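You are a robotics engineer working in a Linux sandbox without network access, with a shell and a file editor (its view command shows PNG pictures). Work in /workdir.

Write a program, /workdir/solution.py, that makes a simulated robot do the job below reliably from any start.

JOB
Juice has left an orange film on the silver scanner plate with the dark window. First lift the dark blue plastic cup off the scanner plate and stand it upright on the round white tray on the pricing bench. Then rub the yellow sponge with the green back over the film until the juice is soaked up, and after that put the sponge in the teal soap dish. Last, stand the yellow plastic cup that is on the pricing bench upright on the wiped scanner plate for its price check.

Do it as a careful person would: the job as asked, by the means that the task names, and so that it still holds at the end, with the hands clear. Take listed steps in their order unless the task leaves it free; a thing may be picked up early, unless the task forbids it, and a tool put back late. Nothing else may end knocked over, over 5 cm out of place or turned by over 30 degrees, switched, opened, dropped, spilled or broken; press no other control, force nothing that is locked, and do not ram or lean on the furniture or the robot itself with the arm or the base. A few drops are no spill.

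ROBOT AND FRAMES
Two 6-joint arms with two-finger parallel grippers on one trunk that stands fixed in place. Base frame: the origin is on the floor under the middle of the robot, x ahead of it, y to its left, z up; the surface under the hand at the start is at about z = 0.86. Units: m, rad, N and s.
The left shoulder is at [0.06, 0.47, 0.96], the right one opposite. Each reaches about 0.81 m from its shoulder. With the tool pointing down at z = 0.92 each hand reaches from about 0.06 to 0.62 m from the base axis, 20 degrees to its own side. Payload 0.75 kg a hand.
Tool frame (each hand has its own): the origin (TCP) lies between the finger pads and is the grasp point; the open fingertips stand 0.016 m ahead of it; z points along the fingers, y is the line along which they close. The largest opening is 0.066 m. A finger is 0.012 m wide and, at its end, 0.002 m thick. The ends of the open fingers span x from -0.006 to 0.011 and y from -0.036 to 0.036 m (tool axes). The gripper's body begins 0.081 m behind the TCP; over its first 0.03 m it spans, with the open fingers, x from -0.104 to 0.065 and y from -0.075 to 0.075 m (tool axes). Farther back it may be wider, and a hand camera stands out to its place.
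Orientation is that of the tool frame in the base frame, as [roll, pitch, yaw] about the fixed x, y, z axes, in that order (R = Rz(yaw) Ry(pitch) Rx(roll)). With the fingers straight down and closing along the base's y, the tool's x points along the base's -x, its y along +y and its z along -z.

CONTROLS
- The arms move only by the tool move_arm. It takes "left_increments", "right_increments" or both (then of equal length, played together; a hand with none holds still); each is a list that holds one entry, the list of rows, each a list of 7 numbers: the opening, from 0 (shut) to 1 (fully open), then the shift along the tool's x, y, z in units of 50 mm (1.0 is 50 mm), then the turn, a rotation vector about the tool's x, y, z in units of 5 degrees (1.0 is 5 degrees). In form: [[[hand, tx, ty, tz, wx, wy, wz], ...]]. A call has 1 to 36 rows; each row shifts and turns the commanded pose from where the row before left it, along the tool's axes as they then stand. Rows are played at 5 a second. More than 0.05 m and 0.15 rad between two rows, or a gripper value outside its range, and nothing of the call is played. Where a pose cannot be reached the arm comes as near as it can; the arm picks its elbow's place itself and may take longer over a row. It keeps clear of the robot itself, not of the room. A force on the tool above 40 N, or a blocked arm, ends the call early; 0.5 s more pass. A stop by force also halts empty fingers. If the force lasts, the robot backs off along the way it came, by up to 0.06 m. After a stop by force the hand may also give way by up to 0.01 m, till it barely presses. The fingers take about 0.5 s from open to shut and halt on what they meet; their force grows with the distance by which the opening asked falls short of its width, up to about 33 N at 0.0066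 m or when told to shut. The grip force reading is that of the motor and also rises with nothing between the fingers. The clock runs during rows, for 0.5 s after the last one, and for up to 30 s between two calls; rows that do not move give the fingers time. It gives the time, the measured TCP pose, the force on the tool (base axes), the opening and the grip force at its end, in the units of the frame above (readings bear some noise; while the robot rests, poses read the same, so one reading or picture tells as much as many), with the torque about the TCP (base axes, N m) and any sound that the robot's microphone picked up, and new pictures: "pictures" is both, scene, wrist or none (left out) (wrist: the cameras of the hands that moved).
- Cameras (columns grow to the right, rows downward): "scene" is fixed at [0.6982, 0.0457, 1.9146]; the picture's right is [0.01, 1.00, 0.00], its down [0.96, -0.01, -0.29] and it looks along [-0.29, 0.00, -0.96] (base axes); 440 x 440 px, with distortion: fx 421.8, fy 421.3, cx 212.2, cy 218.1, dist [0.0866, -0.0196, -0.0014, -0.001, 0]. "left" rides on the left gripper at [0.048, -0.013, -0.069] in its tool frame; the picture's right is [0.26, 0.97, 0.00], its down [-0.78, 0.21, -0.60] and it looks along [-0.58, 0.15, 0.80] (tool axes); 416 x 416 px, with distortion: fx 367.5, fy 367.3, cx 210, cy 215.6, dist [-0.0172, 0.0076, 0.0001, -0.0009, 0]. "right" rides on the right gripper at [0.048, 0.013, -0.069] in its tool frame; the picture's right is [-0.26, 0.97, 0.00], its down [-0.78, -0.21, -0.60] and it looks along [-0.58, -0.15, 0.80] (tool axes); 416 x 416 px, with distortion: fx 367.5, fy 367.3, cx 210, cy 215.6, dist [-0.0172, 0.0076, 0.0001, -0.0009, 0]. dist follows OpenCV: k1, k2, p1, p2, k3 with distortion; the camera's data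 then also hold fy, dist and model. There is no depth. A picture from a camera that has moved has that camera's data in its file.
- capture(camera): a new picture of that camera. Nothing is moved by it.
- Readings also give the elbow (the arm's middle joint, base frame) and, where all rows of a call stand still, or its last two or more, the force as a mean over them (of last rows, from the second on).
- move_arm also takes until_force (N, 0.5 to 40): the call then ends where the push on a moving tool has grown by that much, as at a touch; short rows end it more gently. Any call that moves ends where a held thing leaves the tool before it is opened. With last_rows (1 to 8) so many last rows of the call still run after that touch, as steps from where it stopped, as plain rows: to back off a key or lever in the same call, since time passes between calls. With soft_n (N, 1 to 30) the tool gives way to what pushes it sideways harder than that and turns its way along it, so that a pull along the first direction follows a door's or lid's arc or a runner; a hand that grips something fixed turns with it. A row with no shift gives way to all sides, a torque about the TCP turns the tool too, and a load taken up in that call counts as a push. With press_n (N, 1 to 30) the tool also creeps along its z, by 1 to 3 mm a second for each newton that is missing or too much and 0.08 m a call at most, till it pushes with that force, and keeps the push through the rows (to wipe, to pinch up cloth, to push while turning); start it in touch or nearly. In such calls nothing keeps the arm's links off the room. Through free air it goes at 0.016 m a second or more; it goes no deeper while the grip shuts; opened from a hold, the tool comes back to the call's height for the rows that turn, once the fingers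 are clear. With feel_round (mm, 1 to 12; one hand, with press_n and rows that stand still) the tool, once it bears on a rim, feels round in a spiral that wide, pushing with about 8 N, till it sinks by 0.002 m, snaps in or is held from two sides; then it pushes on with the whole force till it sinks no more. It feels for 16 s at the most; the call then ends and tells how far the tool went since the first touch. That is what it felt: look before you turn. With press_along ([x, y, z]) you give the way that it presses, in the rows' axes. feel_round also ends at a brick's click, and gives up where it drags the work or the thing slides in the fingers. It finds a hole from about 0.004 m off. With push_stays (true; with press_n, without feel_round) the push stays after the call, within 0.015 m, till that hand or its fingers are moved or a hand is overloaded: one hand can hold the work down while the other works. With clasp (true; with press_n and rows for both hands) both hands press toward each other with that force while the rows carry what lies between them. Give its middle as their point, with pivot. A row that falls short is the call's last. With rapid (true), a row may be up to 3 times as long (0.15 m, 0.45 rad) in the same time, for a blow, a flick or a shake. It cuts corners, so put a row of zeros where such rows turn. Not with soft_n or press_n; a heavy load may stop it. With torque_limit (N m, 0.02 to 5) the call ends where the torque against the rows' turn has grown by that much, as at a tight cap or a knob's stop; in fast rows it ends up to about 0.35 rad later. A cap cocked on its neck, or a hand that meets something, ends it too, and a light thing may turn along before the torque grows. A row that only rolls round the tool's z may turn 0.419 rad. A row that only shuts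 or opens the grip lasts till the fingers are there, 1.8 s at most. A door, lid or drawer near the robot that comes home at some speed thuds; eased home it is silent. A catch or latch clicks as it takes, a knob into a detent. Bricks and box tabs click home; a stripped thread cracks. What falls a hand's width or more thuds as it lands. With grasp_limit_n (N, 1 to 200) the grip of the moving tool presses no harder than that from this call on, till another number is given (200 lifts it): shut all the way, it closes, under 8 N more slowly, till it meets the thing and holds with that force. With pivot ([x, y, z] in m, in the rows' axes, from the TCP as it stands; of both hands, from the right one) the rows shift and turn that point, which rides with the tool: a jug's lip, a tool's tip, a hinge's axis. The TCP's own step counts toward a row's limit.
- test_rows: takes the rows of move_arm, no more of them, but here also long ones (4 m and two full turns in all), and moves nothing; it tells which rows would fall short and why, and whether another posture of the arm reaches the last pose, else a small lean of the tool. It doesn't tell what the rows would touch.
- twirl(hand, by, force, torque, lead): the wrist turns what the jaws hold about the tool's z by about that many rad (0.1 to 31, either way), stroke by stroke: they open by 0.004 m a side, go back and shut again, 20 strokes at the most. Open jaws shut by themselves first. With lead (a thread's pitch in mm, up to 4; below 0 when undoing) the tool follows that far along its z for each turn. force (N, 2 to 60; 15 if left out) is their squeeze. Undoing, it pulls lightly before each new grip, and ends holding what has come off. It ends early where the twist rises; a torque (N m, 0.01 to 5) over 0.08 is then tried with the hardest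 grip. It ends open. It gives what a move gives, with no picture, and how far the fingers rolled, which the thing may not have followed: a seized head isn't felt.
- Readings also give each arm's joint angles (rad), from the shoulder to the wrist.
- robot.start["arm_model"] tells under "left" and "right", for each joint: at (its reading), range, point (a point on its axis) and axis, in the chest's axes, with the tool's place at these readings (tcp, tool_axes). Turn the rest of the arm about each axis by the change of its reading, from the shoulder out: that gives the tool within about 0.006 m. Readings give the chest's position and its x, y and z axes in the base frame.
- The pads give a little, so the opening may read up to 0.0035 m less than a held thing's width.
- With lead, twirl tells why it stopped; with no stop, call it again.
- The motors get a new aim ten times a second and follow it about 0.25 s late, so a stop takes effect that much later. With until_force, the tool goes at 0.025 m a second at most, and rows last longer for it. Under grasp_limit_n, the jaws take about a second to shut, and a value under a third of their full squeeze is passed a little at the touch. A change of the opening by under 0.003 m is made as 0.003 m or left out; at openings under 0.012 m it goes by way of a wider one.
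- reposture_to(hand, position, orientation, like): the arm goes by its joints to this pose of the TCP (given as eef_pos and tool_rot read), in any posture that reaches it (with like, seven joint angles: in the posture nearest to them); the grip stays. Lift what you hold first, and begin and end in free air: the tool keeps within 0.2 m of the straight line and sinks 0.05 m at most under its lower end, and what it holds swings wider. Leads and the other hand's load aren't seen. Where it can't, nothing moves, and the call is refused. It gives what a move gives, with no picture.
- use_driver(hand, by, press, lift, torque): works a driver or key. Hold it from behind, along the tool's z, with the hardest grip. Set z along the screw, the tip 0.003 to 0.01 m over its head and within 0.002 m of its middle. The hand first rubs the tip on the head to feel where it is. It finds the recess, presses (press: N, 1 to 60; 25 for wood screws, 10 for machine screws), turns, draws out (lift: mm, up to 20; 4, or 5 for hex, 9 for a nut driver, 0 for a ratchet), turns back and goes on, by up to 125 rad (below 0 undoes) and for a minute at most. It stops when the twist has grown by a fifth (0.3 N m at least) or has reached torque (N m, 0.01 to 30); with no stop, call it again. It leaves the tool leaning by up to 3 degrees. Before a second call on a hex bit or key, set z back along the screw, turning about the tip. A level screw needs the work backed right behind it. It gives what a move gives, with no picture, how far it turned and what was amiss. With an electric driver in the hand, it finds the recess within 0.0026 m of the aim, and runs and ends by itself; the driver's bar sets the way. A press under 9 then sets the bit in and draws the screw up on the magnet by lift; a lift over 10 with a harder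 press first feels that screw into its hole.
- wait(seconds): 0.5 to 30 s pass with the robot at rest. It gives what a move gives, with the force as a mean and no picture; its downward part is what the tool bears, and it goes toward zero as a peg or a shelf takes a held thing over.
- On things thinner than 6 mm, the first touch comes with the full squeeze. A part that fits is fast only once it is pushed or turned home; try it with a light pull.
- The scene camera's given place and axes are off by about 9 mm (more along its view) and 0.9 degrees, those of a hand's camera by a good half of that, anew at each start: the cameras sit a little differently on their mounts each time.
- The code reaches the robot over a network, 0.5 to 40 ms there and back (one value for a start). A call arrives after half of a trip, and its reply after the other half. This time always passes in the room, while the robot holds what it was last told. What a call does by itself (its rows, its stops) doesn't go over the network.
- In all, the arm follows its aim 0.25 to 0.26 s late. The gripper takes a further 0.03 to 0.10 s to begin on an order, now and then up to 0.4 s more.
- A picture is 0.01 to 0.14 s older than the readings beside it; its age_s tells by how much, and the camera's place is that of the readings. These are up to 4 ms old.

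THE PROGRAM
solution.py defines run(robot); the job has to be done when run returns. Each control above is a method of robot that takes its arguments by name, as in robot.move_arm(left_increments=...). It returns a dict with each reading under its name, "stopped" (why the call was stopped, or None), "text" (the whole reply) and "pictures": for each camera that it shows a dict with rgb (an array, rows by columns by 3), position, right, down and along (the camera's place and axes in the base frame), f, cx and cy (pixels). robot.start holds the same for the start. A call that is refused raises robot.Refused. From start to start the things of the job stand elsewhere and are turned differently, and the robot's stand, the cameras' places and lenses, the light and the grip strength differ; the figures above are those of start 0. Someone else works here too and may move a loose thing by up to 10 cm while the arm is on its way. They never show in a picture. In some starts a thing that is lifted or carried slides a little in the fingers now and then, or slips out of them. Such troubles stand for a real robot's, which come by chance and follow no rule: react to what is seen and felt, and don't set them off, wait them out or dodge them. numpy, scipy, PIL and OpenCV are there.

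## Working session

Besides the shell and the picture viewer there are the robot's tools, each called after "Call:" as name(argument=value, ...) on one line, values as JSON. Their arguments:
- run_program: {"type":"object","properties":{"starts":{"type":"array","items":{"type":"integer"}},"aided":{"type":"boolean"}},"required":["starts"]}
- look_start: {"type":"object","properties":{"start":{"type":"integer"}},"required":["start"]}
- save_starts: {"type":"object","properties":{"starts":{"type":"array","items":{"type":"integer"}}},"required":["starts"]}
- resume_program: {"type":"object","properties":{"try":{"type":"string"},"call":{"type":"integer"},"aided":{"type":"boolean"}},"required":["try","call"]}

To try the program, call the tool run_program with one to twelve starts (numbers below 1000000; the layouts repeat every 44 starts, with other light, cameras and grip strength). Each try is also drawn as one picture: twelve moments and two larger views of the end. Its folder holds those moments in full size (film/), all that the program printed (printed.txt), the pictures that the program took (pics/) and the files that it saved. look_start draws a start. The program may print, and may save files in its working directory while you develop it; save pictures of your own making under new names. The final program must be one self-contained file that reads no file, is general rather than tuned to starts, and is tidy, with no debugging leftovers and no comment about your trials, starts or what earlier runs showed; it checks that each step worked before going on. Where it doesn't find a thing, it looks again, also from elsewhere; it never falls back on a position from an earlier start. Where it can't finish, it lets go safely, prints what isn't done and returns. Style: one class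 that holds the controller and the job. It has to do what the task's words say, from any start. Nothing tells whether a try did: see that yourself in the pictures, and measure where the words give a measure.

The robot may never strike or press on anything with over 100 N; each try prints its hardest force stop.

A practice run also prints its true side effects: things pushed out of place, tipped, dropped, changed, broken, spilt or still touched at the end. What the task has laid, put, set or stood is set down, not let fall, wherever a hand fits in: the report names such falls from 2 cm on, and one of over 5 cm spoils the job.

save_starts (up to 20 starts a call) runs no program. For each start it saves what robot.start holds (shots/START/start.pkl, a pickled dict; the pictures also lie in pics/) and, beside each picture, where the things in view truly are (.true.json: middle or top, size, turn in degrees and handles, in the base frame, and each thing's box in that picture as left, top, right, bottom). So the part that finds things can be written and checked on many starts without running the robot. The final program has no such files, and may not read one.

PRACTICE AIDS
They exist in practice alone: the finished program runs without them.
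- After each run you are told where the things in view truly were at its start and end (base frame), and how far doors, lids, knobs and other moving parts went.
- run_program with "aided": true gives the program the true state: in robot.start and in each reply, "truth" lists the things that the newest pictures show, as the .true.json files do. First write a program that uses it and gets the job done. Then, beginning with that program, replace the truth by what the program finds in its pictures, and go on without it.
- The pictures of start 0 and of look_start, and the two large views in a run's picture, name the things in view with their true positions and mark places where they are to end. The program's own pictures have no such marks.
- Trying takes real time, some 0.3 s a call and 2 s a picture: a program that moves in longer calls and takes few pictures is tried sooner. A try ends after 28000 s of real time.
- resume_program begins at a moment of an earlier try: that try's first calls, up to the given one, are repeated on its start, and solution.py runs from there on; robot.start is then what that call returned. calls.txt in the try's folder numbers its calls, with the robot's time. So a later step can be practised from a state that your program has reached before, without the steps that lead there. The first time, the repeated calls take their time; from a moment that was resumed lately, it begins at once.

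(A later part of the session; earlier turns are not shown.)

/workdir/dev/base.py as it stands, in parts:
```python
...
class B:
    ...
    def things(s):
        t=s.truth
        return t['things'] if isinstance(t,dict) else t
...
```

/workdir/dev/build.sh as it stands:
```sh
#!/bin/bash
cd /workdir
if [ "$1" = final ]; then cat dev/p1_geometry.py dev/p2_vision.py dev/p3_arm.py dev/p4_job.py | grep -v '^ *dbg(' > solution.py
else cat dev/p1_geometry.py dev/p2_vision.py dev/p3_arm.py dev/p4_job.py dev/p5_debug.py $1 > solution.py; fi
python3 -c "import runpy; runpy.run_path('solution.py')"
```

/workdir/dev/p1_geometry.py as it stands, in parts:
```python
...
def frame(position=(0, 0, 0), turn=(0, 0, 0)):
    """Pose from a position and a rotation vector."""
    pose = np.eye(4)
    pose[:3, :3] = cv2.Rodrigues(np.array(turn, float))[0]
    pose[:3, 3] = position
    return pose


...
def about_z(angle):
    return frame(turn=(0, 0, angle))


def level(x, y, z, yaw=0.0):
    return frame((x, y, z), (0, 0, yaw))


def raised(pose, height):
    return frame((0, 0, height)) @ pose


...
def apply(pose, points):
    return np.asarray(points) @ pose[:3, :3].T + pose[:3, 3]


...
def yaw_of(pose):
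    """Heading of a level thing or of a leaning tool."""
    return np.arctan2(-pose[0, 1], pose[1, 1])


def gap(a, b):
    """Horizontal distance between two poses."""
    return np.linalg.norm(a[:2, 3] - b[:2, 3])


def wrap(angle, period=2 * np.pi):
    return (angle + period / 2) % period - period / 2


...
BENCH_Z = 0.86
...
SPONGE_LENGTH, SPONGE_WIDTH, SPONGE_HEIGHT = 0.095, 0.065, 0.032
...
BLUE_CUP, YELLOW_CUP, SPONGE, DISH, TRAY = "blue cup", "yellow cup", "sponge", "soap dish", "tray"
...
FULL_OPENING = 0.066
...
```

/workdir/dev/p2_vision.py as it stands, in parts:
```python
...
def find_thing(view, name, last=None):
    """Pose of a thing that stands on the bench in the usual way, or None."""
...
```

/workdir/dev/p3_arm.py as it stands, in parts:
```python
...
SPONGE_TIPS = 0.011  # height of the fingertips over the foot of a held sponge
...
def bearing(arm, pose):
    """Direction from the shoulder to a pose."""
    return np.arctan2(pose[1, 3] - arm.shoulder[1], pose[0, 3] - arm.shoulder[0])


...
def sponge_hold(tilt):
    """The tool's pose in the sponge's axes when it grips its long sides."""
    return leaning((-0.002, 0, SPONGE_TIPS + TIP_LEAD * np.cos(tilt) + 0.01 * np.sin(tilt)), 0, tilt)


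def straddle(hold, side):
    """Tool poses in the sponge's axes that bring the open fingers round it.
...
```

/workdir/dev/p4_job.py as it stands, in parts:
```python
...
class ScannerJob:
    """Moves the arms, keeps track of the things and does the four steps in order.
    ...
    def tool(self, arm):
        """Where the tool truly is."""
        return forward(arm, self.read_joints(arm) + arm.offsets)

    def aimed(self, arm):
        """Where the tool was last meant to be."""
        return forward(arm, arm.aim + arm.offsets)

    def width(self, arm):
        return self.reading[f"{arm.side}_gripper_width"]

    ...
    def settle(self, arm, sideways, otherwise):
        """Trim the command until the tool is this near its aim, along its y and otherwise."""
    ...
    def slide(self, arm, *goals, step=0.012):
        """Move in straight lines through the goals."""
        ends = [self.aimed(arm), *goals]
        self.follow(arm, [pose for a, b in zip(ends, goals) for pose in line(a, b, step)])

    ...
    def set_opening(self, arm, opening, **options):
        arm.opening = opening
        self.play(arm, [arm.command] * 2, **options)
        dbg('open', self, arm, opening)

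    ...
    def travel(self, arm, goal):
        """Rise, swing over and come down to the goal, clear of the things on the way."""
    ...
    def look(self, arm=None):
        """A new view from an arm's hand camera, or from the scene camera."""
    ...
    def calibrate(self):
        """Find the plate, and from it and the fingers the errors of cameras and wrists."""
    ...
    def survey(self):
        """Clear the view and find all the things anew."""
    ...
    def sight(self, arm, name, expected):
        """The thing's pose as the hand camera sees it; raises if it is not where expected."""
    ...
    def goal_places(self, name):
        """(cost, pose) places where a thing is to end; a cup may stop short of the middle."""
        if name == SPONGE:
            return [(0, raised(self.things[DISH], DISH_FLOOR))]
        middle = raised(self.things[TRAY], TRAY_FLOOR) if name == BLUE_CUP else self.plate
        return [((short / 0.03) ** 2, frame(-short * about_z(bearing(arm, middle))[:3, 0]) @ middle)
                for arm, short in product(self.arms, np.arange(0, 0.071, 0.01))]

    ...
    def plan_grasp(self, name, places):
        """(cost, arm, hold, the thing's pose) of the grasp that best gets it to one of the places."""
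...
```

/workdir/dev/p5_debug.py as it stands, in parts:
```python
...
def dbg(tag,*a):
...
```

```bash
cd /workdir; for d in runs/016_*; do grep -h 'REL\|TROUBLE\|Error' $d/log.txt | cut -d' ' -f4- | cut -c1-90 | tr '\n' '|'; echo; done
```

```text
V0 -1 -18,30+27 STUCK|-> -9,16+16 -9,16+16|V1 1 -10,16+16 |V2 -1 -10,16+16 |V0 1 -8,16+16 |V1 -1 -9,16+16 |V2 1 -9,16+16 |V0 -1 -11,16+16 |V1 1 -10,16+16 |V2 -1 -9,16+16 |V0 1 -9,16+16 |V1 -1 -9,16+16 |V2 1 -9,16+16 |V0 -1 -9,16+16 |V1 1 -10,16+16 |V2 -1 -2,29+26 STUCK|-> -26,46+25 -4,46+26|V0 1 5,16+16 |V1 -1 -11,16+16 |V2 1 -10,16+16 |V0 -1 -11,16+16 |V1 1 -10,16+16 |V2 -1 -10,16+16 |V0 1 -2,29+29 STUCK|-> -25,45+28 15,16+16|V1 -1 -19,28+28 STUCK|-> 4,44+28 -39,16+16|V2 1 -11,16+16 |
V0 -1 -3,16+16 |V1 1 -2,16+16 |V2 -1 -3,16+16 |V0 1 -1,16+16 |V1 -1 -2,16+16 |V2 1 -8,27+26 STUCK|-> 14,40+28 -22,16+16|V0 -1 -1,16+16 |V1 1 6,24+23 STUCK|-> 11,16+16 11,16+16|V2 -1 -2,16+16 |V0 1 5,26+27 STUCK|-> -17,40+28 26,16+16|V1 -1 -1,16+16 |V2 1 12,16+16 |V0 -1 -9,27+26 STUCK|-> -19,16+16 -20,16+16|V1 1 -2,16+16 |V2 -1 -2,16+16 |V0 1 -2,16+16 |V1 -1 4,27+26 STUCK|-> -18,42+26 23,16+16|V2 1 -1,16+16 |V0 -1 -2,16+16 |V1 1 -2,16+16 |V2 -1 -3,16+16 |V0 1 -2,16+16 |V1 -1 -9,27+26 STUCK|-> -12,16+16 -12,16+16|V2 1 -2,16+16 |
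```

```bash
cd /workdir; cat > dev/x6.py <<'E'

def _sp(self,arm):
    self.v=self.look(arm); t=[t for t in _S['truth'] if t['name']=='sponge']
    if not t: _S['z']=0; return '?'
    t=t[0]; d=apply(about_z(-yaw_of(self.tool(arm))),np.array(t['centre'])-self.tool(arm)[:3,3])*1e3
    _S['z']=t['top_z']; _S['y']=d[1]
    return '%.0f,%.0f+%.0f'%(d[1],t['centre'][2]*1e3-860,(t['top_z']-t['centre'][2])*1e3)
def _exp(self):
    self.calibrate(); self.film=np.zeros((0,3)); self.survey()
    _,arm,hold,pose=self.plan_grasp(SPONGE,self.goal_places(SPONGE)); home=pose; hold=sponge_hold(0.5); self.travel(arm,raised(pose@hold,0.045)); _sp(self,arm); y0=_S['y']
    for k in range(60):
      try:
        v=k%5; side=1 if k%2 else -1
        p=find_thing(self.v,SPONGE,home)
        if p is None or gap(p,home)>0.015:
            self.survey(); p=self.things.get(SPONGE)
            if p is None: dbg('REL','lost'); return
            p=level(*p[:2,3],BENCH_Z,yaw_of(home)+wrap(yaw_of(p)-yaw_of(home),np.pi)); self.travel(arm,raised(p@hold,0.045)); p=self.sight(arm,SPONGE,p)
        pose=level(*p[:2,3],BENCH_Z,yaw_of(home)+wrap(yaw_of(p)-yaw_of(home),np.pi)); h=hold
        if v==4:
            s=np.sign(wrap(bearing(arm,home)-yaw_of(home)))
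            h=level(-SPONGE_LENGTH/2,-s*SPONGE_WIDTH/2,0,s*np.pi/4)@frame((0.014,0,0))@hold
            self.slide(arm,raised(pose@h,0.03)); self.settle(arm,0.003,0.003); self.slide(arm,pose@h,step=0.007); self.settle(arm,0.003,0.003)
        else:
            above,beside,*on=[pose@q for q in straddle(hold,side)]
            self.slide(arm,above,beside,step=0.007); self.settle(arm,0.004,0.003); self.slide(arm,*on,step=0.006)
        self.set_opening(arm,0.0,grasp_limit_n=8); w=self.width(arm); self.slide(arm,raised(self.aimed(arm),0.02),raised(home@h,0.02),raised(home@h,-0.002)); w2=self.width(arm); self.set_opening(arm,1.0)
        H=home@h; P=lambda x,y,z:home@frame((x,y,z))@h
        if v==0: self.slide(arm,P(0,0,0.045),step=0.008)
        if v==1:
            ft=frame((0,-side*FULL_OPENING/2,-SPONGE_TIPS))@hold
            self.slide(arm,*[home@frame((0,side*(SPONGE_WIDTH/2+o),z),(-side*r,0,0))@ft for o,z,r in((-0.003,0.024,0),(-0.005,0.024,0.3),(0.004,0.024,0.3),(0.004,0.045,0.3))],P(0,0,0.045),step=0.006)
        if v==2: self.slide(arm,P(-0.02,0,0.008),P(-0.065,0,0.008),P(-0.065,0,0.045),P(0,0,0.045),step=0.008)
        if v==3: self.slide(arm,P(0,0,0.008),P(-0.05,0,0.03),P(-0.04,0,0.045),P(0,0,0.045),step=0.008)
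        if v==4: self.slide(arm,frame(-0.012*about_z(yaw_of(H))[:3,0])@H,frame(-0.012*about_z(yaw_of(H))[:3,0])@raised(H,0.045),raised(home@hold,0.045),step=0.01)
        s=_sp(self,arm); o=''
        for _ in range(4):
            if _S['z']<0.896: break
            o+='S'; sh=0.003*np.sign(_S['y']-y0)
            self.slide(arm,P(0,0,-0.004),P(0,sh,-0.004),P(0,sh,0.045),step=0.008); s+=' '+_sp(self,arm)
        dbg('REL','V%d'%v,o or 'ok','w%.0f/%.0f'%(w*1e3,w2*1e3),s)
        if _S['z']>0.896: self.slide(arm,raised(self.aimed(arm),0.012)); self.set_opening(arm,0.3); self.set_opening(arm,1.0); _sp(self,arm)
      except RuntimeError as e:
        dbg('REL','V%d'%v,'ERR',str(e)[-70:-40]); self.set_opening(arm,1.0); self.slide(arm,raised(self.aimed(arm),0.04),raised(home@hold,0.045)); _sp(self,arm)
ScannerJob.run=_exp
E
dev/build.sh dev/x6.py
```

```text
(no output)
```

Call:
run_program(starts=[63,9,53], aided=true)

```text
start 63: the program ran to its end; ended at 1286 s after 497 calls; force stops 0; side effects: none; picture: runs/017_start63/film.png
truly, at the start (base frame, m): plastic cup middle [0.56, 0.04, 0.912], turned -90.0 degrees; round tray middle [0.319, -0.236, 0.876], turned 86.0 degrees; sponge middle [0.271, 0.097, 0.876]; soap dish middle [0.418, 0.156, 0.872], turned -71.0 degrees; plastic cup middle [0.631, 0.409, 0.91], turned 83.0 degrees; scanner plate top [0.66, 0.1, 0.862], turned -90.0 degrees
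truly, at the end (base frame, m): plastic cup middle [0.56, 0.04, 0.912], turned -90.0 degrees; round tray middle [0.319, -0.236, 0.876], turned 86.0 degrees; sponge middle [0.272, 0.102, 0.876]; soap dish middle [0.418, 0.156, 0.872], turned -71.0 degrees; plastic cup middle [0.631, 0.409, 0.91], turned 83.0 degrees; scanner plate top [0.66, 0.1, 0.862], turned -90.0 degrees; tea towel middle [0.593, -0.75, 0.863], its own corners [[0.473, -0.913, 0.861], [0.478, -0.911, 0.863], [0.477, -0.905, 0.864], [0.477, -0.9, 0.866]], 27% lying open; promotion sticker middle [0.537, -0.465, 0.861], turned -94.0 degrees
truly, parts that move: barcode scanner trigger turns from 0 (shut) to 12 (open) degrees: -0 at the start, -0 to -0 on the way, -0 at the end; print key slides from 0 (shut) to 3 (open) mm: -0 at the start, -0 to -0 on the way, -0 at the end; printer lid turns from 0 (shut) to 95 (open) degrees: -0 at the start, -0 to -0 on the way, -0 at the end

start 9: the program ran to its end; ended at 2825 s after 711 calls; force stops 0; side effects: none; picture: runs/017_start9/film.png
truly, at the start (base frame, m): plastic cup middle [0.56, 0.09, 0.912], turned -90.0 degrees; round tray middle [0.472, -0.128, 0.876], turned -162.0 degrees; sponge middle [0.265, 0.119, 0.876]; soap dish middle [0.363, 0.278, 0.872], turned -81.0 degrees; plastic cup middle [0.577, 0.352, 0.91], turned 0.0 degrees; scanner plate top [0.66, 0.15, 0.862], turned -90.0 degrees
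truly, at the end (base frame, m): plastic cup middle [0.56, 0.09, 0.912], turned -90.0 degrees; round tray middle [0.472, -0.128, 0.876], turned -162.0 degrees; sponge middle [0.233, 0.175, 0.893]; soap dish middle [0.363, 0.278, 0.872], turned -81.0 degrees; plastic cup middle [0.577, 0.352, 0.91], turned 0.0 degrees; scanner plate top [0.66, 0.15, 0.862], turned -90.0 degrees; tea towel middle [0.593, -0.7, 0.863], its own corners [[0.473, -0.863, 0.861], [0.478, -0.861, 0.863], [0.477, -0.855, 0.864], [0.477, -0.85, 0.866]], 27% lying open
truly, parts that move: barcode scanner trigger turns from 0 (shut) to 12 (open) degrees: -0 at the start, -0 to -0 on the way, -0 at the end; price checker switch turns from -12 (shut) to 12 (open) degrees: 12 at the start, 12 to 12 on the way, 12 at the end; print key slides from 0 (shut) to 3 (open) mm: -0 at the start, -0 to -0 on the way, -0 at the end; printer lid turns from 0 (shut) to 95 (open) degrees: -0 at the start, -0 to -0 on the way, -0 at the end; clear key slides from 0 (shut) to 3 (open) mm: -0 at the start, -0 to -0 on the way, -0 at the end

start 53: the program ran to its end; ended at 838 s after 329 calls; force stops 0; side effects: none; picture: runs/017_start53/film.png
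truly, at the start (base frame, m): plastic cup middle [0.56, 0.09, 0.912], turned -90.0 degrees; round tray middle [0.472, -0.128, 0.876], turned -162.0 degrees; sponge middle [0.265, 0.119, 0.876]; soap dish middle [0.363, 0.278, 0.872], turned -81.0 degrees; plastic cup middle [0.577, 0.352, 0.91], turned 0.0 degrees; scanner plate top [0.66, 0.15, 0.862], turned -90.0 degrees; promotion sticker middle [0.542, -0.345, 0.861], turned -94.0 degrees
truly, at the end (base frame, m): plastic cup middle [0.56, 0.09, 0.912], turned -90.0 degrees; round tray middle [0.472, -0.128, 0.876], turned -162.0 degrees; sponge middle [0.274, 0.127, 0.893]; soap dish middle [0.363, 0.278, 0.872], turned -81.0 degrees; plastic cup middle [0.577, 0.352, 0.91], turned 0.0 degrees; scanner plate top [0.66, 0.15, 0.862], turned -90.0 degrees; tea towel middle [0.593, -0.7, 0.863], its own corners [[0.473, -0.863, 0.861], [0.478, -0.861, 0.863], [0.477, -0.855, 0.864], [0.477, -0.85, 0.866]], 27% lying open
truly, parts that move: barcode scanner trigger turns from 0 (shut) to 12 (open) degrees: -0 at the start, -0 to -0 on the way, -0 at the end; price checker switch turns from -12 (shut) to 12 (open) degrees: 12 at the start, 12 to 12 on the way, 12 at the end; print key slides from 0 (shut) to 3 (open) mm: -0 at the start, -0 to -0 on the way, -0 at the end; printer lid turns from 0 (shut) to 95 (open) degrees: -0 at the start, -0 to -0 on the way, -0 at the end
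```

```bash
cd /workdir; cat runs/017_*/log.txt | grep -h 'REL\|Error' | awk '{print $4,$5}' | sort | uniq -c | tr '\n' '|'; echo; cat runs/017_*/log.txt | grep -h 'REL' | grep -v ' ok ' | cut -d' ' -f4- | head -24;  cat runs/017_*/log.txt | grep -h 'REL V4 ok' | cut -d' ' -f6- | tr '\n' '|'
```

```text
      8 V0 ERR|      1 V0 S|     22 V0 ok|      8 V1 ERR|      1 V1 SSSS|     22 V1 ok|      9 V2 ERR|     22 V2 ok|      9 V3 ERR|      2 V3 S|      1 V3 SSSS|     19 V3 ok|      9 V4 ERR|     21 V4 ok|      1 lost |
V3 S w50/48 -3,30+30 -4,16+16
V3 SSSS w44/33 13,33+32 11,33+32 10,33+32 10,33+32 9,33+32
lost
V0 S w47/46 -15,31+31 -21,16+16
V3 S w50/48 -4,32+24 -1,16+16
V1 SSSS w48/41 -6,33+32 -1,33+32 -2,33+32 -2,33+32 -2,33+32
V2 ERR 
V3 ERR 
V4 ERR 
V0 ERR 
V1 ERR 
V2 ERR 
V3 ERR 
V4 ERR 
V0 ERR 
V1 ERR 
V2 ERR 
V3 ERR 
V4 ERR 
V0 ERR 
V1 ERR 
V2 ERR 
V3 ERR 
V4 ERR 
w17/16 -3,16+16|w15/15 -2,16+16|w17/16 -2,16+16|w17/17 -1,16+16|w17/17 0,16+16|w17/17 2,16+16|w16/16 -9,16+16|w15/15 -9,16+16|w14/14 -8,16+16|w15/15 -10,16+16|w17/17 -11,16+16|w14/14 -10,16+16|w14/14 -8,16+16|w13/13 -11,16+16|w13/13 -7,16+16|w14/14 -9,16+16|w14/14 -6,16+16|w14/14 -8,16+16|w16/16 -3,16+16|w18/16 -3,16+16|w16/15 -4,16+16|
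```

```bash
cd /workdir && ls dev && wc -l dev/p*.py && cat dev/build.sh && cat dev/p1_geometry.py
```

```text
base.py
build.sh
e1.py
e2.py
ed.py
geo.py
lay.py
mont.py
moves.py
p1_geometry.py
p2_vision.py
p3_arm.py
p4_job.py
p4_old.py
p5_debug.py
plans.py
show.py
sum.py
t_vis.py
vw.py
x1.py
x2.py
x3.py
x4.py
x5.py
x6.py
  156 dev/p1_geometry.py
  276 dev/p2_vision.py
  226 dev/p3_arm.py
  645 dev/p4_job.py
  543 dev/p4_old.py
   52 dev/p5_debug.py
   16 dev/plans.py
 1914 total
#!/bin/bash
cd /workdir
if [ "$1" = final ]; then cat dev/p1_geometry.py dev/p2_vision.py dev/p3_arm.py dev/p4_job.py | grep -v '^ *dbg(' > solution.py
else cat dev/p1_geometry.py dev/p2_vision.py dev/p3_arm.py dev/p4_job.py dev/p5_debug.py $1 > solution.py; fi
python3 -c "import runpy; runpy.run_path('solution.py')"
"""Clear the scanner plate, sponge the juice off it and set the yellow cup on it.

The cameras and both wrists are first calibrated on the fingers and on the plate.
Things are found by fitting their shapes to the pictures, and every grasp is chosen
so that one hold reaches all the places where the thing has to go.
Poses are 4 x 4 matrices in the base frame; a thing's origin is the middle of its foot.
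"""
from contextlib import suppress
from functools import partial
from itertools import product
from types import SimpleNamespace

import cv2
import numpy as np
from scipy.ndimage import gaussian_filter1d, map_coordinates
from scipy.optimize import least_squares
from scipy.spatial.transform import Rotation


# ---------------------------------------------------------------- geometry

def frame(position=(0, 0, 0), turn=(0, 0, 0)):
    """Pose from a position and a rotation vector."""
    pose = np.eye(4)
    pose[:3, :3] = cv2.Rodrigues(np.array(turn, float))[0]
    pose[:3, 3] = position
    return pose


def about_y(angle):
    return frame(turn=(0, angle, 0))


def about_z(angle):
    return frame(turn=(0, 0, angle))


def level(x, y, z, yaw=0.0):
    return frame((x, y, z), (0, 0, yaw))


def raised(pose, height):
    return frame((0, 0, height)) @ pose


def at_height(pose, z):
    return raised(pose, z - pose[2, 3])


def nudged(pose, change):
    """The pose shifted and turned in its own axes by a 6-vector."""
    return pose @ frame(change[:3], change[3:])


def leaning(position, heading, tilt):
    """Tool pose whose fingers lean from straight down by `tilt` toward `heading`."""
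    return level(*position, heading) @ about_y(np.pi - tilt)


def apply(pose, points):
    return np.asarray(points) @ pose[:3, :3].T + pose[:3, 3]


def turn_of(pose):
    return Rotation.from_matrix(pose[:3, :3]).as_rotvec()


def yaw_of(pose):
    """Heading of a level thing or of a leaning tool."""
    return np.arctan2(-pose[0, 1], pose[1, 1])


def gap(a, b):
    """Horizontal distance between two poses."""
    return np.linalg.norm(a[:2, 3] - b[:2, 3])


def wrap(angle, period=2 * np.pi):
    return (angle + period / 2) % period - period / 2


def ring(radius, z, count=32):
    angle = np.arange(count) * 2 * np.pi / count
    return np.c_[radius * np.cos(angle), radius * np.sin(angle), np.full(count, z)]


def rounded(length, width, radius, z):
    """Outline of a rectangle with round corners."""
    angle = np.linspace(0, np.pi / 2, 6)
    corner = np.c_[length / 2 - radius * (1 - np.cos(angle)),
                   width / 2 - radius * (1 - np.sin(angle)), np.full(6, z)]
    return np.vstack([corner * (sx, sy, 1) for sx, sy in product((1, -1), repeat=2)])


def edge_marks(corners, count):
    """Rows of (point, direction) along a chain of edges; the bright side is on the left."""
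    share = np.linspace(0.1, 0.9, count)[:, None]
    corners = np.asarray(corners, float)
    return np.vstack([np.c_[a + share * (b - a), np.tile(b - a, (count, 1))]
                      for a, b in zip(corners, corners[1:])])


def rectangle(length, width):
    signs = np.array([(1, 1, 0), (-1, 1, 0), (-1, -1, 0), (1, -1, 0), (1, 1, 0)])
    return signs * (length / 2, width / 2, 0)


# ---------------------------------------------------------------- the things and the hand

BENCH_Z = 0.86
PLATE_Z = BENCH_Z + 0.002
WORK_AREA = ((0.17, -0.75), (0.86, 0.75))
PLATE_SIZE, WINDOW_SIZE = (0.28, 0.20), (0.15, 0.11)
TRAY_RADIUS, TRAY_HEIGHT, TRAY_FLOOR = 0.125, 0.03, 0.006
CUP_RADIUS, CUP_FOOT, CUP_HEIGHT = 0.036, 0.028, 0.10
SPONGE_LENGTH, SPONGE_WIDTH, SPONGE_HEIGHT = 0.095, 0.065, 0.032
DISH_LENGTH, DISH_WIDTH, DISH_HEIGHT, DISH_FLOOR = 0.125, 0.09, 0.024, 0.015

BLUE_CUP, YELLOW_CUP, SPONGE, DISH, TRAY = "blue cup", "yellow cup", "sponge", "soap dish", "tray"

# Range of hue (degrees), pale and strong saturation and least chroma, once the bench is grey.
COLOURS = {BLUE_CUP: (205, 245, 0.24, 0.42, 0.08), YELLOW_CUP: (40, 68, 0.24, 0.45, 0.09),
           SPONGE: (95, 160, 0.16, 0.25, 0.045), DISH: (168, 198, 0.28, 0.5, 0.09)}

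# Corner points of the coloured part of each thing.
CUP_SHAPE = np.vstack([ring(CUP_FOOT, 0), ring(CUP_RADIUS, CUP_HEIGHT)])
SHAPES = {BLUE_CUP: CUP_SHAPE, YELLOW_CUP: CUP_SHAPE,
          SPONGE: np.vstack([rounded(SPONGE_LENGTH, SPONGE_WIDTH, 0.008, z)
                             for z in (0.026, SPONGE_HEIGHT - 0.002)]),
          DISH: np.vstack([rounded(DISH_LENGTH - 0.014, DISH_WIDTH - 0.014, 0.018, 0),
                           rounded(DISH_LENGTH, DISH_WIDTH, 0.025, DISH_HEIGHT)])}

PLATE_MARKS = np.vstack([edge_marks(rectangle(*PLATE_SIZE), 16),
                         edge_marks(rectangle(*WINDOW_SIZE)[::-1], 20)])
TRAY_MARKS = np.c_[ring(TRAY_RADIUS, TRAY_HEIGHT, 48), np.roll(ring(0.1, 0, 48), -12, axis=0)]

# Outline of one open fingertip as the hand's camera sees it, in tool axes.
FINGERTIP = np.array([(0.0118, 0.0405, 0.0028), (0.0096, 0.0331, 0.0164),
                      (-0.0006, 0.0330, 0.0158), (-0.0132, 0.0365, -0.0185)])
FINGER_MARKS = np.vstack([edge_marks(FINGERTIP[::-1], 9), edge_marks(FINGERTIP * (1, -1, 1), 9)])
FULL_OPENING = 0.066
TIP_LEAD = 0.016

# Convex parts of the gripper in tool axes: its rail, its spine and one open finger.
RAIL = np.array(list(product((-0.04, 0.04), (-0.078, 0, 0.078), (-0.081, -0.14))))
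SPINE = np.array(list(product((-0.106, 0.067), (-0.032, 0.032), (-0.081, -0.14))))
FINGER = np.vstack([FINGERTIP, list(product((-0.03, 0.02), (0.033, 0.07), (-0.081,)))])
HAND_POINTS = np.vstack([RAIL, SPINE, list(product((0.035, 0.06), (-0.025, 0.025), (-0.06,))),
                         list(product((0.015,), (-0.06, 0.06), (-0.04,)))])
TIP_POINTS = np.array(list(product((0.01,), (-0.036, 0.036), (TIP_LEAD,))))

# What has to be kept clear of: half length and half width of a core, its rim, its height.
BULK = {BLUE_CUP: (0, 0, CUP_RADIUS, CUP_HEIGHT), YELLOW_CUP: (0, 0, CUP_RADIUS, CUP_HEIGHT),
        SPONGE: (SPONGE_LENGTH / 2, SPONGE_WIDTH / 2, 0, SPONGE_HEIGHT),
        DISH: (DISH_LENGTH / 2 - 0.02, DISH_WIDTH / 2 - 0.02, 0.02, DISH_HEIGHT),
        TRAY: (0, 0, TRAY_RADIUS, TRAY_HEIGHT)}
```

```bash
cd /workdir && cat dev/p2_vision.py
```

```text
# ---------------------------------------------------------------- pictures

def camera_pose(picture):
    """The camera's pose as the robot tells it."""
    axes = np.column_stack([picture["right"], picture["down"], picture["along"]])
    return frame(picture["position"], Rotation.from_matrix(axes).as_rotvec())


def make_view(picture, pose, bench_colour):
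    """A picture with its camera, scaled so that the bench is grey of brightness 1."""
    rgb = cv2.GaussianBlur((picture["rgb"] / bench_colour).astype(np.float32), (0, 0), 0.7)
    hue, saturation, value = cv2.split(cv2.cvtColor(rgb, cv2.COLOR_RGB2HSV))
    masks = {}
    for name, (low, high, pale, strong, chroma) in COLOURS.items():
        tinted = (hue > low) & (hue < high) & (saturation > pale) & (saturation * value > chroma)
        count, labels = cv2.connectedComponents(tinted.astype(np.uint8))
        seeds = np.bincount(labels[tinted & (saturation > strong)], minlength=count)
        masks[name] = (seeds > 10 + 0.2 * np.bincount(labels.ravel()))[labels]
    lens = np.array([[picture["f"], 0, picture["cx"]],
                     [0, picture.get("fy", picture["f"]), picture["cy"]], [0, 0, 1]])
    return SimpleNamespace(rgb=rgb, hue=hue, saturation=saturation, value=value, masks=masks,
                           coloured=np.any(list(masks.values()), axis=0), pose=pose, lens=lens,
                           dist=np.array(picture.get("dist", np.zeros(5)), float),
                           robot=np.zeros(value.shape, bool))


def to_pixels(view, local):
    """Pixels of points that are given in the camera's axes."""
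    x, y = np.moveaxis(local[..., :2] / np.maximum(local[..., 2:], 0.005), -1, 0)
    k1, k2, p1, p2, k3 = view.dist
    r2 = np.minimum(x * x + y * y, 1.2)
    gain = 1 + r2 * (k1 + r2 * (k2 + r2 * k3)) + 2 * (p1 * y + p2 * x)
    bent = np.stack([x * gain + p2 * r2, y * gain + p1 * r2], -1)
    return bent * view.lens.diagonal()[:2] + view.lens[:2, 2]


def project(view, points):
    return to_pixels(view, apply(np.linalg.inv(view.pose), points))


def ground(view, pixels, z):
    """Where the rays through the pixels meet the height z."""
    flat = cv2.undistortPoints(np.array(pixels, float).reshape(-1, 1, 2), view.lens, view.dist)
    rays = np.c_[flat[:, 0], np.ones(len(flat))] @ view.pose[:3, :3].T
    return view.pose[:3, 3] + rays * (z - view.pose[2, 3]) / np.minimum(rays[:, 2:], -0.01)


def softened(errors, scale):
    """Errors whose squares grow only slowly beyond `scale`, so that outliers count little."""
    return np.sign(errors) * scale * np.sqrt(np.log1p(np.square(errors / scale)))


def sample(image, pixels, outside=np.nan):
    return map_coordinates(np.asarray(image, np.float32), [pixels[..., 1], pixels[..., 0]],
                           order=1, cval=outside)


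def grown(mask, pixels):
    return cv2.dilate(mask.astype(np.uint8), np.ones((2 * pixels + 1,) * 2, np.uint8)) > 0


def hull_of(pixels):
    return pixels[cv2.convexHull(pixels.astype(np.float32), returnPoints=False)[:, 0]]


def silhouette(view, points):
    """Mask of what a convex body covers in the picture."""
    mask = np.zeros(view.value.shape, np.uint8)
    cv2.fillConvexPoly(mask, np.round(hull_of(project(view, points))).astype(np.int32), 1)
    return mask > 0


def bench_grid(step, z):
    (x0, y0), (x1, y1) = WORK_AREA
    x, y = np.mgrid[x0:x1:step, y0:y1:step]
    return np.stack([x, y, np.full(x.shape, z)], -1)


def on_bench(point):
    return bool(np.all(point[:2] > WORK_AREA[0]) and np.all(point[:2] < WORK_AREA[1]))


def measure_bench_colour(picture):
    view = make_view(picture, camera_pose(picture), 1.0)
    rows, columns = np.mgrid[0:view.value.shape[0]:4, 0:view.value.shape[1]:4].reshape(2, -1)
    places = ground(view, np.c_[columns, rows], BENCH_Z)[:, :2]
    plain = np.all((places > WORK_AREA[0]) & (places < WORK_AREA[1]), axis=1)
    plain &= view.saturation[rows, columns] < 0.4
    plain &= view.value[rows, columns] > 0.6 * np.percentile(view.value[rows, columns][plain], 70)
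    return np.median(view.rgb[rows[plain], columns[plain]], axis=0)


def mark_pixels(view, marks, poses):
    """Pixels of edge marks at poses in the camera's axes, and the way to their bright side."""
    axes = np.swapaxes(poses[..., :3, :3], -1, -2)
    local = marks[:, :3] @ axes + poses[..., None, :3, 3]
    pixels = to_pixels(view, local)
    along = to_pixels(view, local + 0.01 * marks[:, 3:] @ axes) - pixels
    across = along[..., ::-1] * (1, -1)
    return pixels, across / (np.linalg.norm(across, axis=-1, keepdims=True) + 1e-9)


def edge_errors(match, pose):
    """Pixels by which matched edges miss their marks at a pose in the camera's axes."""
    offsets = to_pixels(match.view, apply(pose, match.points)) - match.pixels
    return np.sum(offsets * match.across, axis=1)


def match_edges(view, grey, marks, pose_of, spread, search):
    """Lay edge marks on a picture; `grey` is NaN where they are hidden.

    pose_of(change) gives their pose in the camera's axes, `spread` is the likely size of
    each change and `search` the first search width in pixels. Random changes are narrowed
    down to the best ones, and then the marks are drawn onto the nearest edges.
    """
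    grey = np.log(np.maximum(grey, 0) + 0.1)
    random = np.random.default_rng(0)
    change, covariance = np.zeros(len(spread)), np.diag(np.square(spread))
    for width in np.geomspace(search, 2.5, 7):
        changes = random.multivariate_normal(change, 1.5 * covariance, 200 * len(spread))
        pixels, across = mark_pixels(view, marks, np.array([pose_of(c) for c in changes]))
        contrast = sample(grey, pixels + width * across) - sample(grey, pixels - width * across)
        score = np.clip(np.nan_to_num(contrast, nan=0.08), -0.1, 0.6).sum(axis=1)
        best = changes[np.argsort(score)[-len(changes) // 20:]]
        change, covariance = best.mean(axis=0), np.cov(best.T)
    for width in (6, 4, 3):
        pixels, across = mark_pixels(view, marks, pose_of(change))
        steps = np.arange(-width, width + 0.01, 0.125)
        lines = pixels[:, None] + across[:, None] * steps[:, None]
        slope = gaussian_filter1d(sample(np.exp(grey), lines), 4, order=1) / 0.125
        peak = np.nan_to_num(slope).argmax(axis=1)
        found = (slope.max(axis=1) > 0.03) & (np.abs(steps[peak]) < width - 1)
        match = SimpleNamespace(view=view, points=marks[found, :3], across=across[found],
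                                pixels=lines[found, peak[found]])
        change = least_squares(
            lambda c: np.r_[softened(edge_errors(match, pose_of(c)), width / 5), 0.3 * c / spread],
            change, x_scale=spread).x
    good = np.abs(edge_errors(match, pose_of(change))) < 1.0
    return SimpleNamespace(view=view, points=match.points[good], across=match.across[good],
                           pixels=match.pixels[good], share=good.sum() / len(marks), change=change)


def scan_bench(view, marks, z, yaws):
    """The level pose anywhere on the bench at which edge marks show the most contrast."""
    step, border = 0.005, 40
    grid = bench_grid(step, z + marks[0, 2])
    grey = np.where(view.robot, np.nan, np.log(view.rgb.min(axis=2) + 0.1))
    flat = np.pad(sample(grey, project(view, grid)), border, constant_values=np.nan)
    windows = np.lib.stride_tricks.sliding_window_view(flat, grid.shape[:2])
    side = np.cross((0, 0, 1), marks[:, 3:])
    side *= 0.008 / np.linalg.norm(side, axis=1, keepdims=True)
    best_score, best = -np.inf, None
    for yaw in yaws:
        bright, dark = (np.rint(apply(about_z(yaw), marks[:, :3] + s)[:, :2] / step).astype(int)
                        + border for s in (side, -side))
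        score = sum(np.clip(np.nan_to_num(windows[i, j] - windows[k, m]), -0.3, 0.3)
                    for (i, j), (k, m) in zip(bright, dark))
        if score.max() > best_score:
            x, y, _ = grid[np.unravel_index(score.argmax(), score.shape)]
            best_score, best = score.max(), level(x, y, z, yaw)
    return best


def bare_grey(view):
    """Brightness of the picture, NaN on the robot and on coloured things."""
    things = cv2.morphologyEx(view.coloured.astype(np.uint8), cv2.MORPH_OPEN, np.ones((3, 3)))
    return np.where(view.robot | grown(things, 1), np.nan, view.rgb.min(axis=2))


def match_plate(view, plate):
    to_camera = np.linalg.inv(view.pose) @ plate
    match = match_edges(view, bare_grey(view), PLATE_MARKS,
                        lambda c: frame(turn=c[3:]) @ to_camera @ frame(c[:3]),
                        np.array([0.015, 0.015, 0.006, 0.03, 0.03, 0.03]),
                        0.02 * view.lens[0, 0] / to_camera[2, 3])
    return match if match.share > 0.35 else None


def match_fingers(view, mount):
    match = match_edges(view, np.minimum(view.value, 0.8), FINGER_MARKS,
                        lambda c: np.linalg.inv(frame(c) @ mount), np.full(3, 0.005), 25)
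    return match if match.share > 0.6 else None


def find_tray(view):
    rough = scan_bench(view, TRAY_MARKS, BENCH_Z, [0.0])
    to_camera = np.linalg.inv(view.pose) @ rough
    match = match_edges(view, bare_grey(view), TRAY_MARKS, lambda c: to_camera @ frame(c),
                        np.array([0.006, 0.006, 0.0001]), 5)
    return frame((*match.change[:2], 0)) @ rough if match.share > 0.4 else None


def outline_errors(view, points, pixels):
    """How far pixels lie outside (+) or inside (-) the outline of a convex body."""
    hull = hull_of(project(view, points))
    normals = (np.roll(hull, -1, axis=0) - hull)[:, ::-1] * (1, -1)
    normals /= np.linalg.norm(normals, axis=1, keepdims=True) + 1e-9
    return np.max(pixels @ normals.T - np.sum(hull * normals, axis=1), axis=1)


def blobs(view, name):
    """Patches of a thing's colour, each with the part of its outline that nothing hides."""
    mask = cv2.medianBlur(view.masks[name].astype(np.uint8), 3)
    if name == SPONGE:
        mask = cv2.morphologyEx(mask, cv2.MORPH_OPEN, np.ones((5, 5)))
        hidden = view.robot | view.masks[BLUE_CUP]
    else:
        hidden = view.robot | (view.value < 0.3) | (view.coloured & ~grown(mask, 1))
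    hidden = np.pad(hidden[1:-1, 1:-1] & (mask[1:-1, 1:-1] == 0), 1, constant_values=True)
    unclear = grown(hidden, 2)
    glare = grown(view.value > 1.2, 1) & ~hidden
    joined = grown(mask, 2) | (hidden & grown(mask, 15) & (name == DISH))
    count, labels = cv2.connectedComponents(joined.astype(np.uint8))
    for label in np.unique(labels[mask > 0]):
        patch = mask * (labels == label)
        span = cv2.fillConvexPoly(patch.copy(), cv2.convexHull(cv2.findNonZero(patch)), 1)
        patch |= span & (glare | unclear)
        contours = cv2.findContours(patch, cv2.RETR_EXTERNAL, cv2.CHAIN_APPROX_NONE)[0]
        cv2.drawContours(patch, contours, -1, 1, cv2.FILLED)
        outline = np.vstack(contours)[:, 0]
        outline = outline[(grown(span == 0, 2) & ~unclear)[outline[:, 1], outline[:, 0]]]
        middle = ground(view, np.argwhere(patch).mean(axis=0)[::-1],
                        BENCH_Z + SHAPES[name][:, 2].mean())[0]
        scale = np.linalg.norm(middle - view.pose[:3, 3]) / view.lens[0, 0]
        if len(outline) > 20 and patch.sum() * scale ** 2 > 0.0008 and on_bench(middle):
            yield SimpleNamespace(mask=patch > 0, hidden=hidden, middle=middle,
                                  outline=outline[::1 + len(outline) // 200])


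def fit_shape(view, blob, shape, guess):
    """Slide and turn a shape from a guessed pose onto a blob; gives (quality, pose)."""
    spread = np.array([0.04, 0.04, 0.002, 1.0, 0.6])  # shift, yaw, blur of the blob's edge
    size = np.sqrt(blob.mask.sum())
    weight = 4 / np.sqrt(len(blob.outline))

    def pose_of(change):
        return level(*(guess[:3, 3] + change[:3]), change[3]) @ frame(-guess[:3, 3]) @ guess

    def misses(change):
        return outline_errors(view, apply(pose_of(change), shape), blob.outline) + change[4]

    change = np.zeros(5)
    for scale in (size / 8, 0.6 + size / 200):
        change = least_squares(lambda c: np.r_[weight * softened(misses(c), scale), c / spread],
                               change, x_scale=spread, max_nfev=20).x
    body = silhouette(view, apply(pose_of(change), shape))
    overlap = np.sum(body & blob.mask) / np.sum((body & ~blob.hidden) | blob.mask)
    on_outline = np.mean(np.abs(misses(change)) < 1 + size / 100)
    return overlap * (0.5 + 0.5 * on_outline), pose_of(change)


def is_filled(view, dish):
    """Whether the dish is still where it was last seen, for the most part under the sponge."""
    if dish is None:
        return False
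    body = silhouette(view, apply(dish, SHAPES[DISH]))
    return view.coloured[body].mean() > 0.6 and view.masks[DISH][body].mean() > 0.04


def find_thing(view, name, last=None):
    """Pose of a thing that stands on the bench in the usual way, or None."""
    if name == TRAY:
        return find_tray(view)
    yaws = (0.0, 1.05, 2.1) if name in (SPONGE, DISH) else (0.0,)
    fits = []
    for blob in blobs(view, name):
        guesses = [level(*blob.middle[:2], BENCH_Z, yaw) for yaw in yaws]
        for guess in ([] if last is None else [last]) + guesses:
            fits.append(fit_shape(view, blob, SHAPES[name], guess))
            if fits[-1][0] > 0.88:
                break
    quality, pose = max(fits, key=lambda fit: fit[0], default=(0, None))
    dbg('find', name, [round(f[0], 2) for f in fits], pose)
    return pose if quality > (0.55 if name == SPONGE else 0.72) and on_bench(pose[:3, 3]) else None
```

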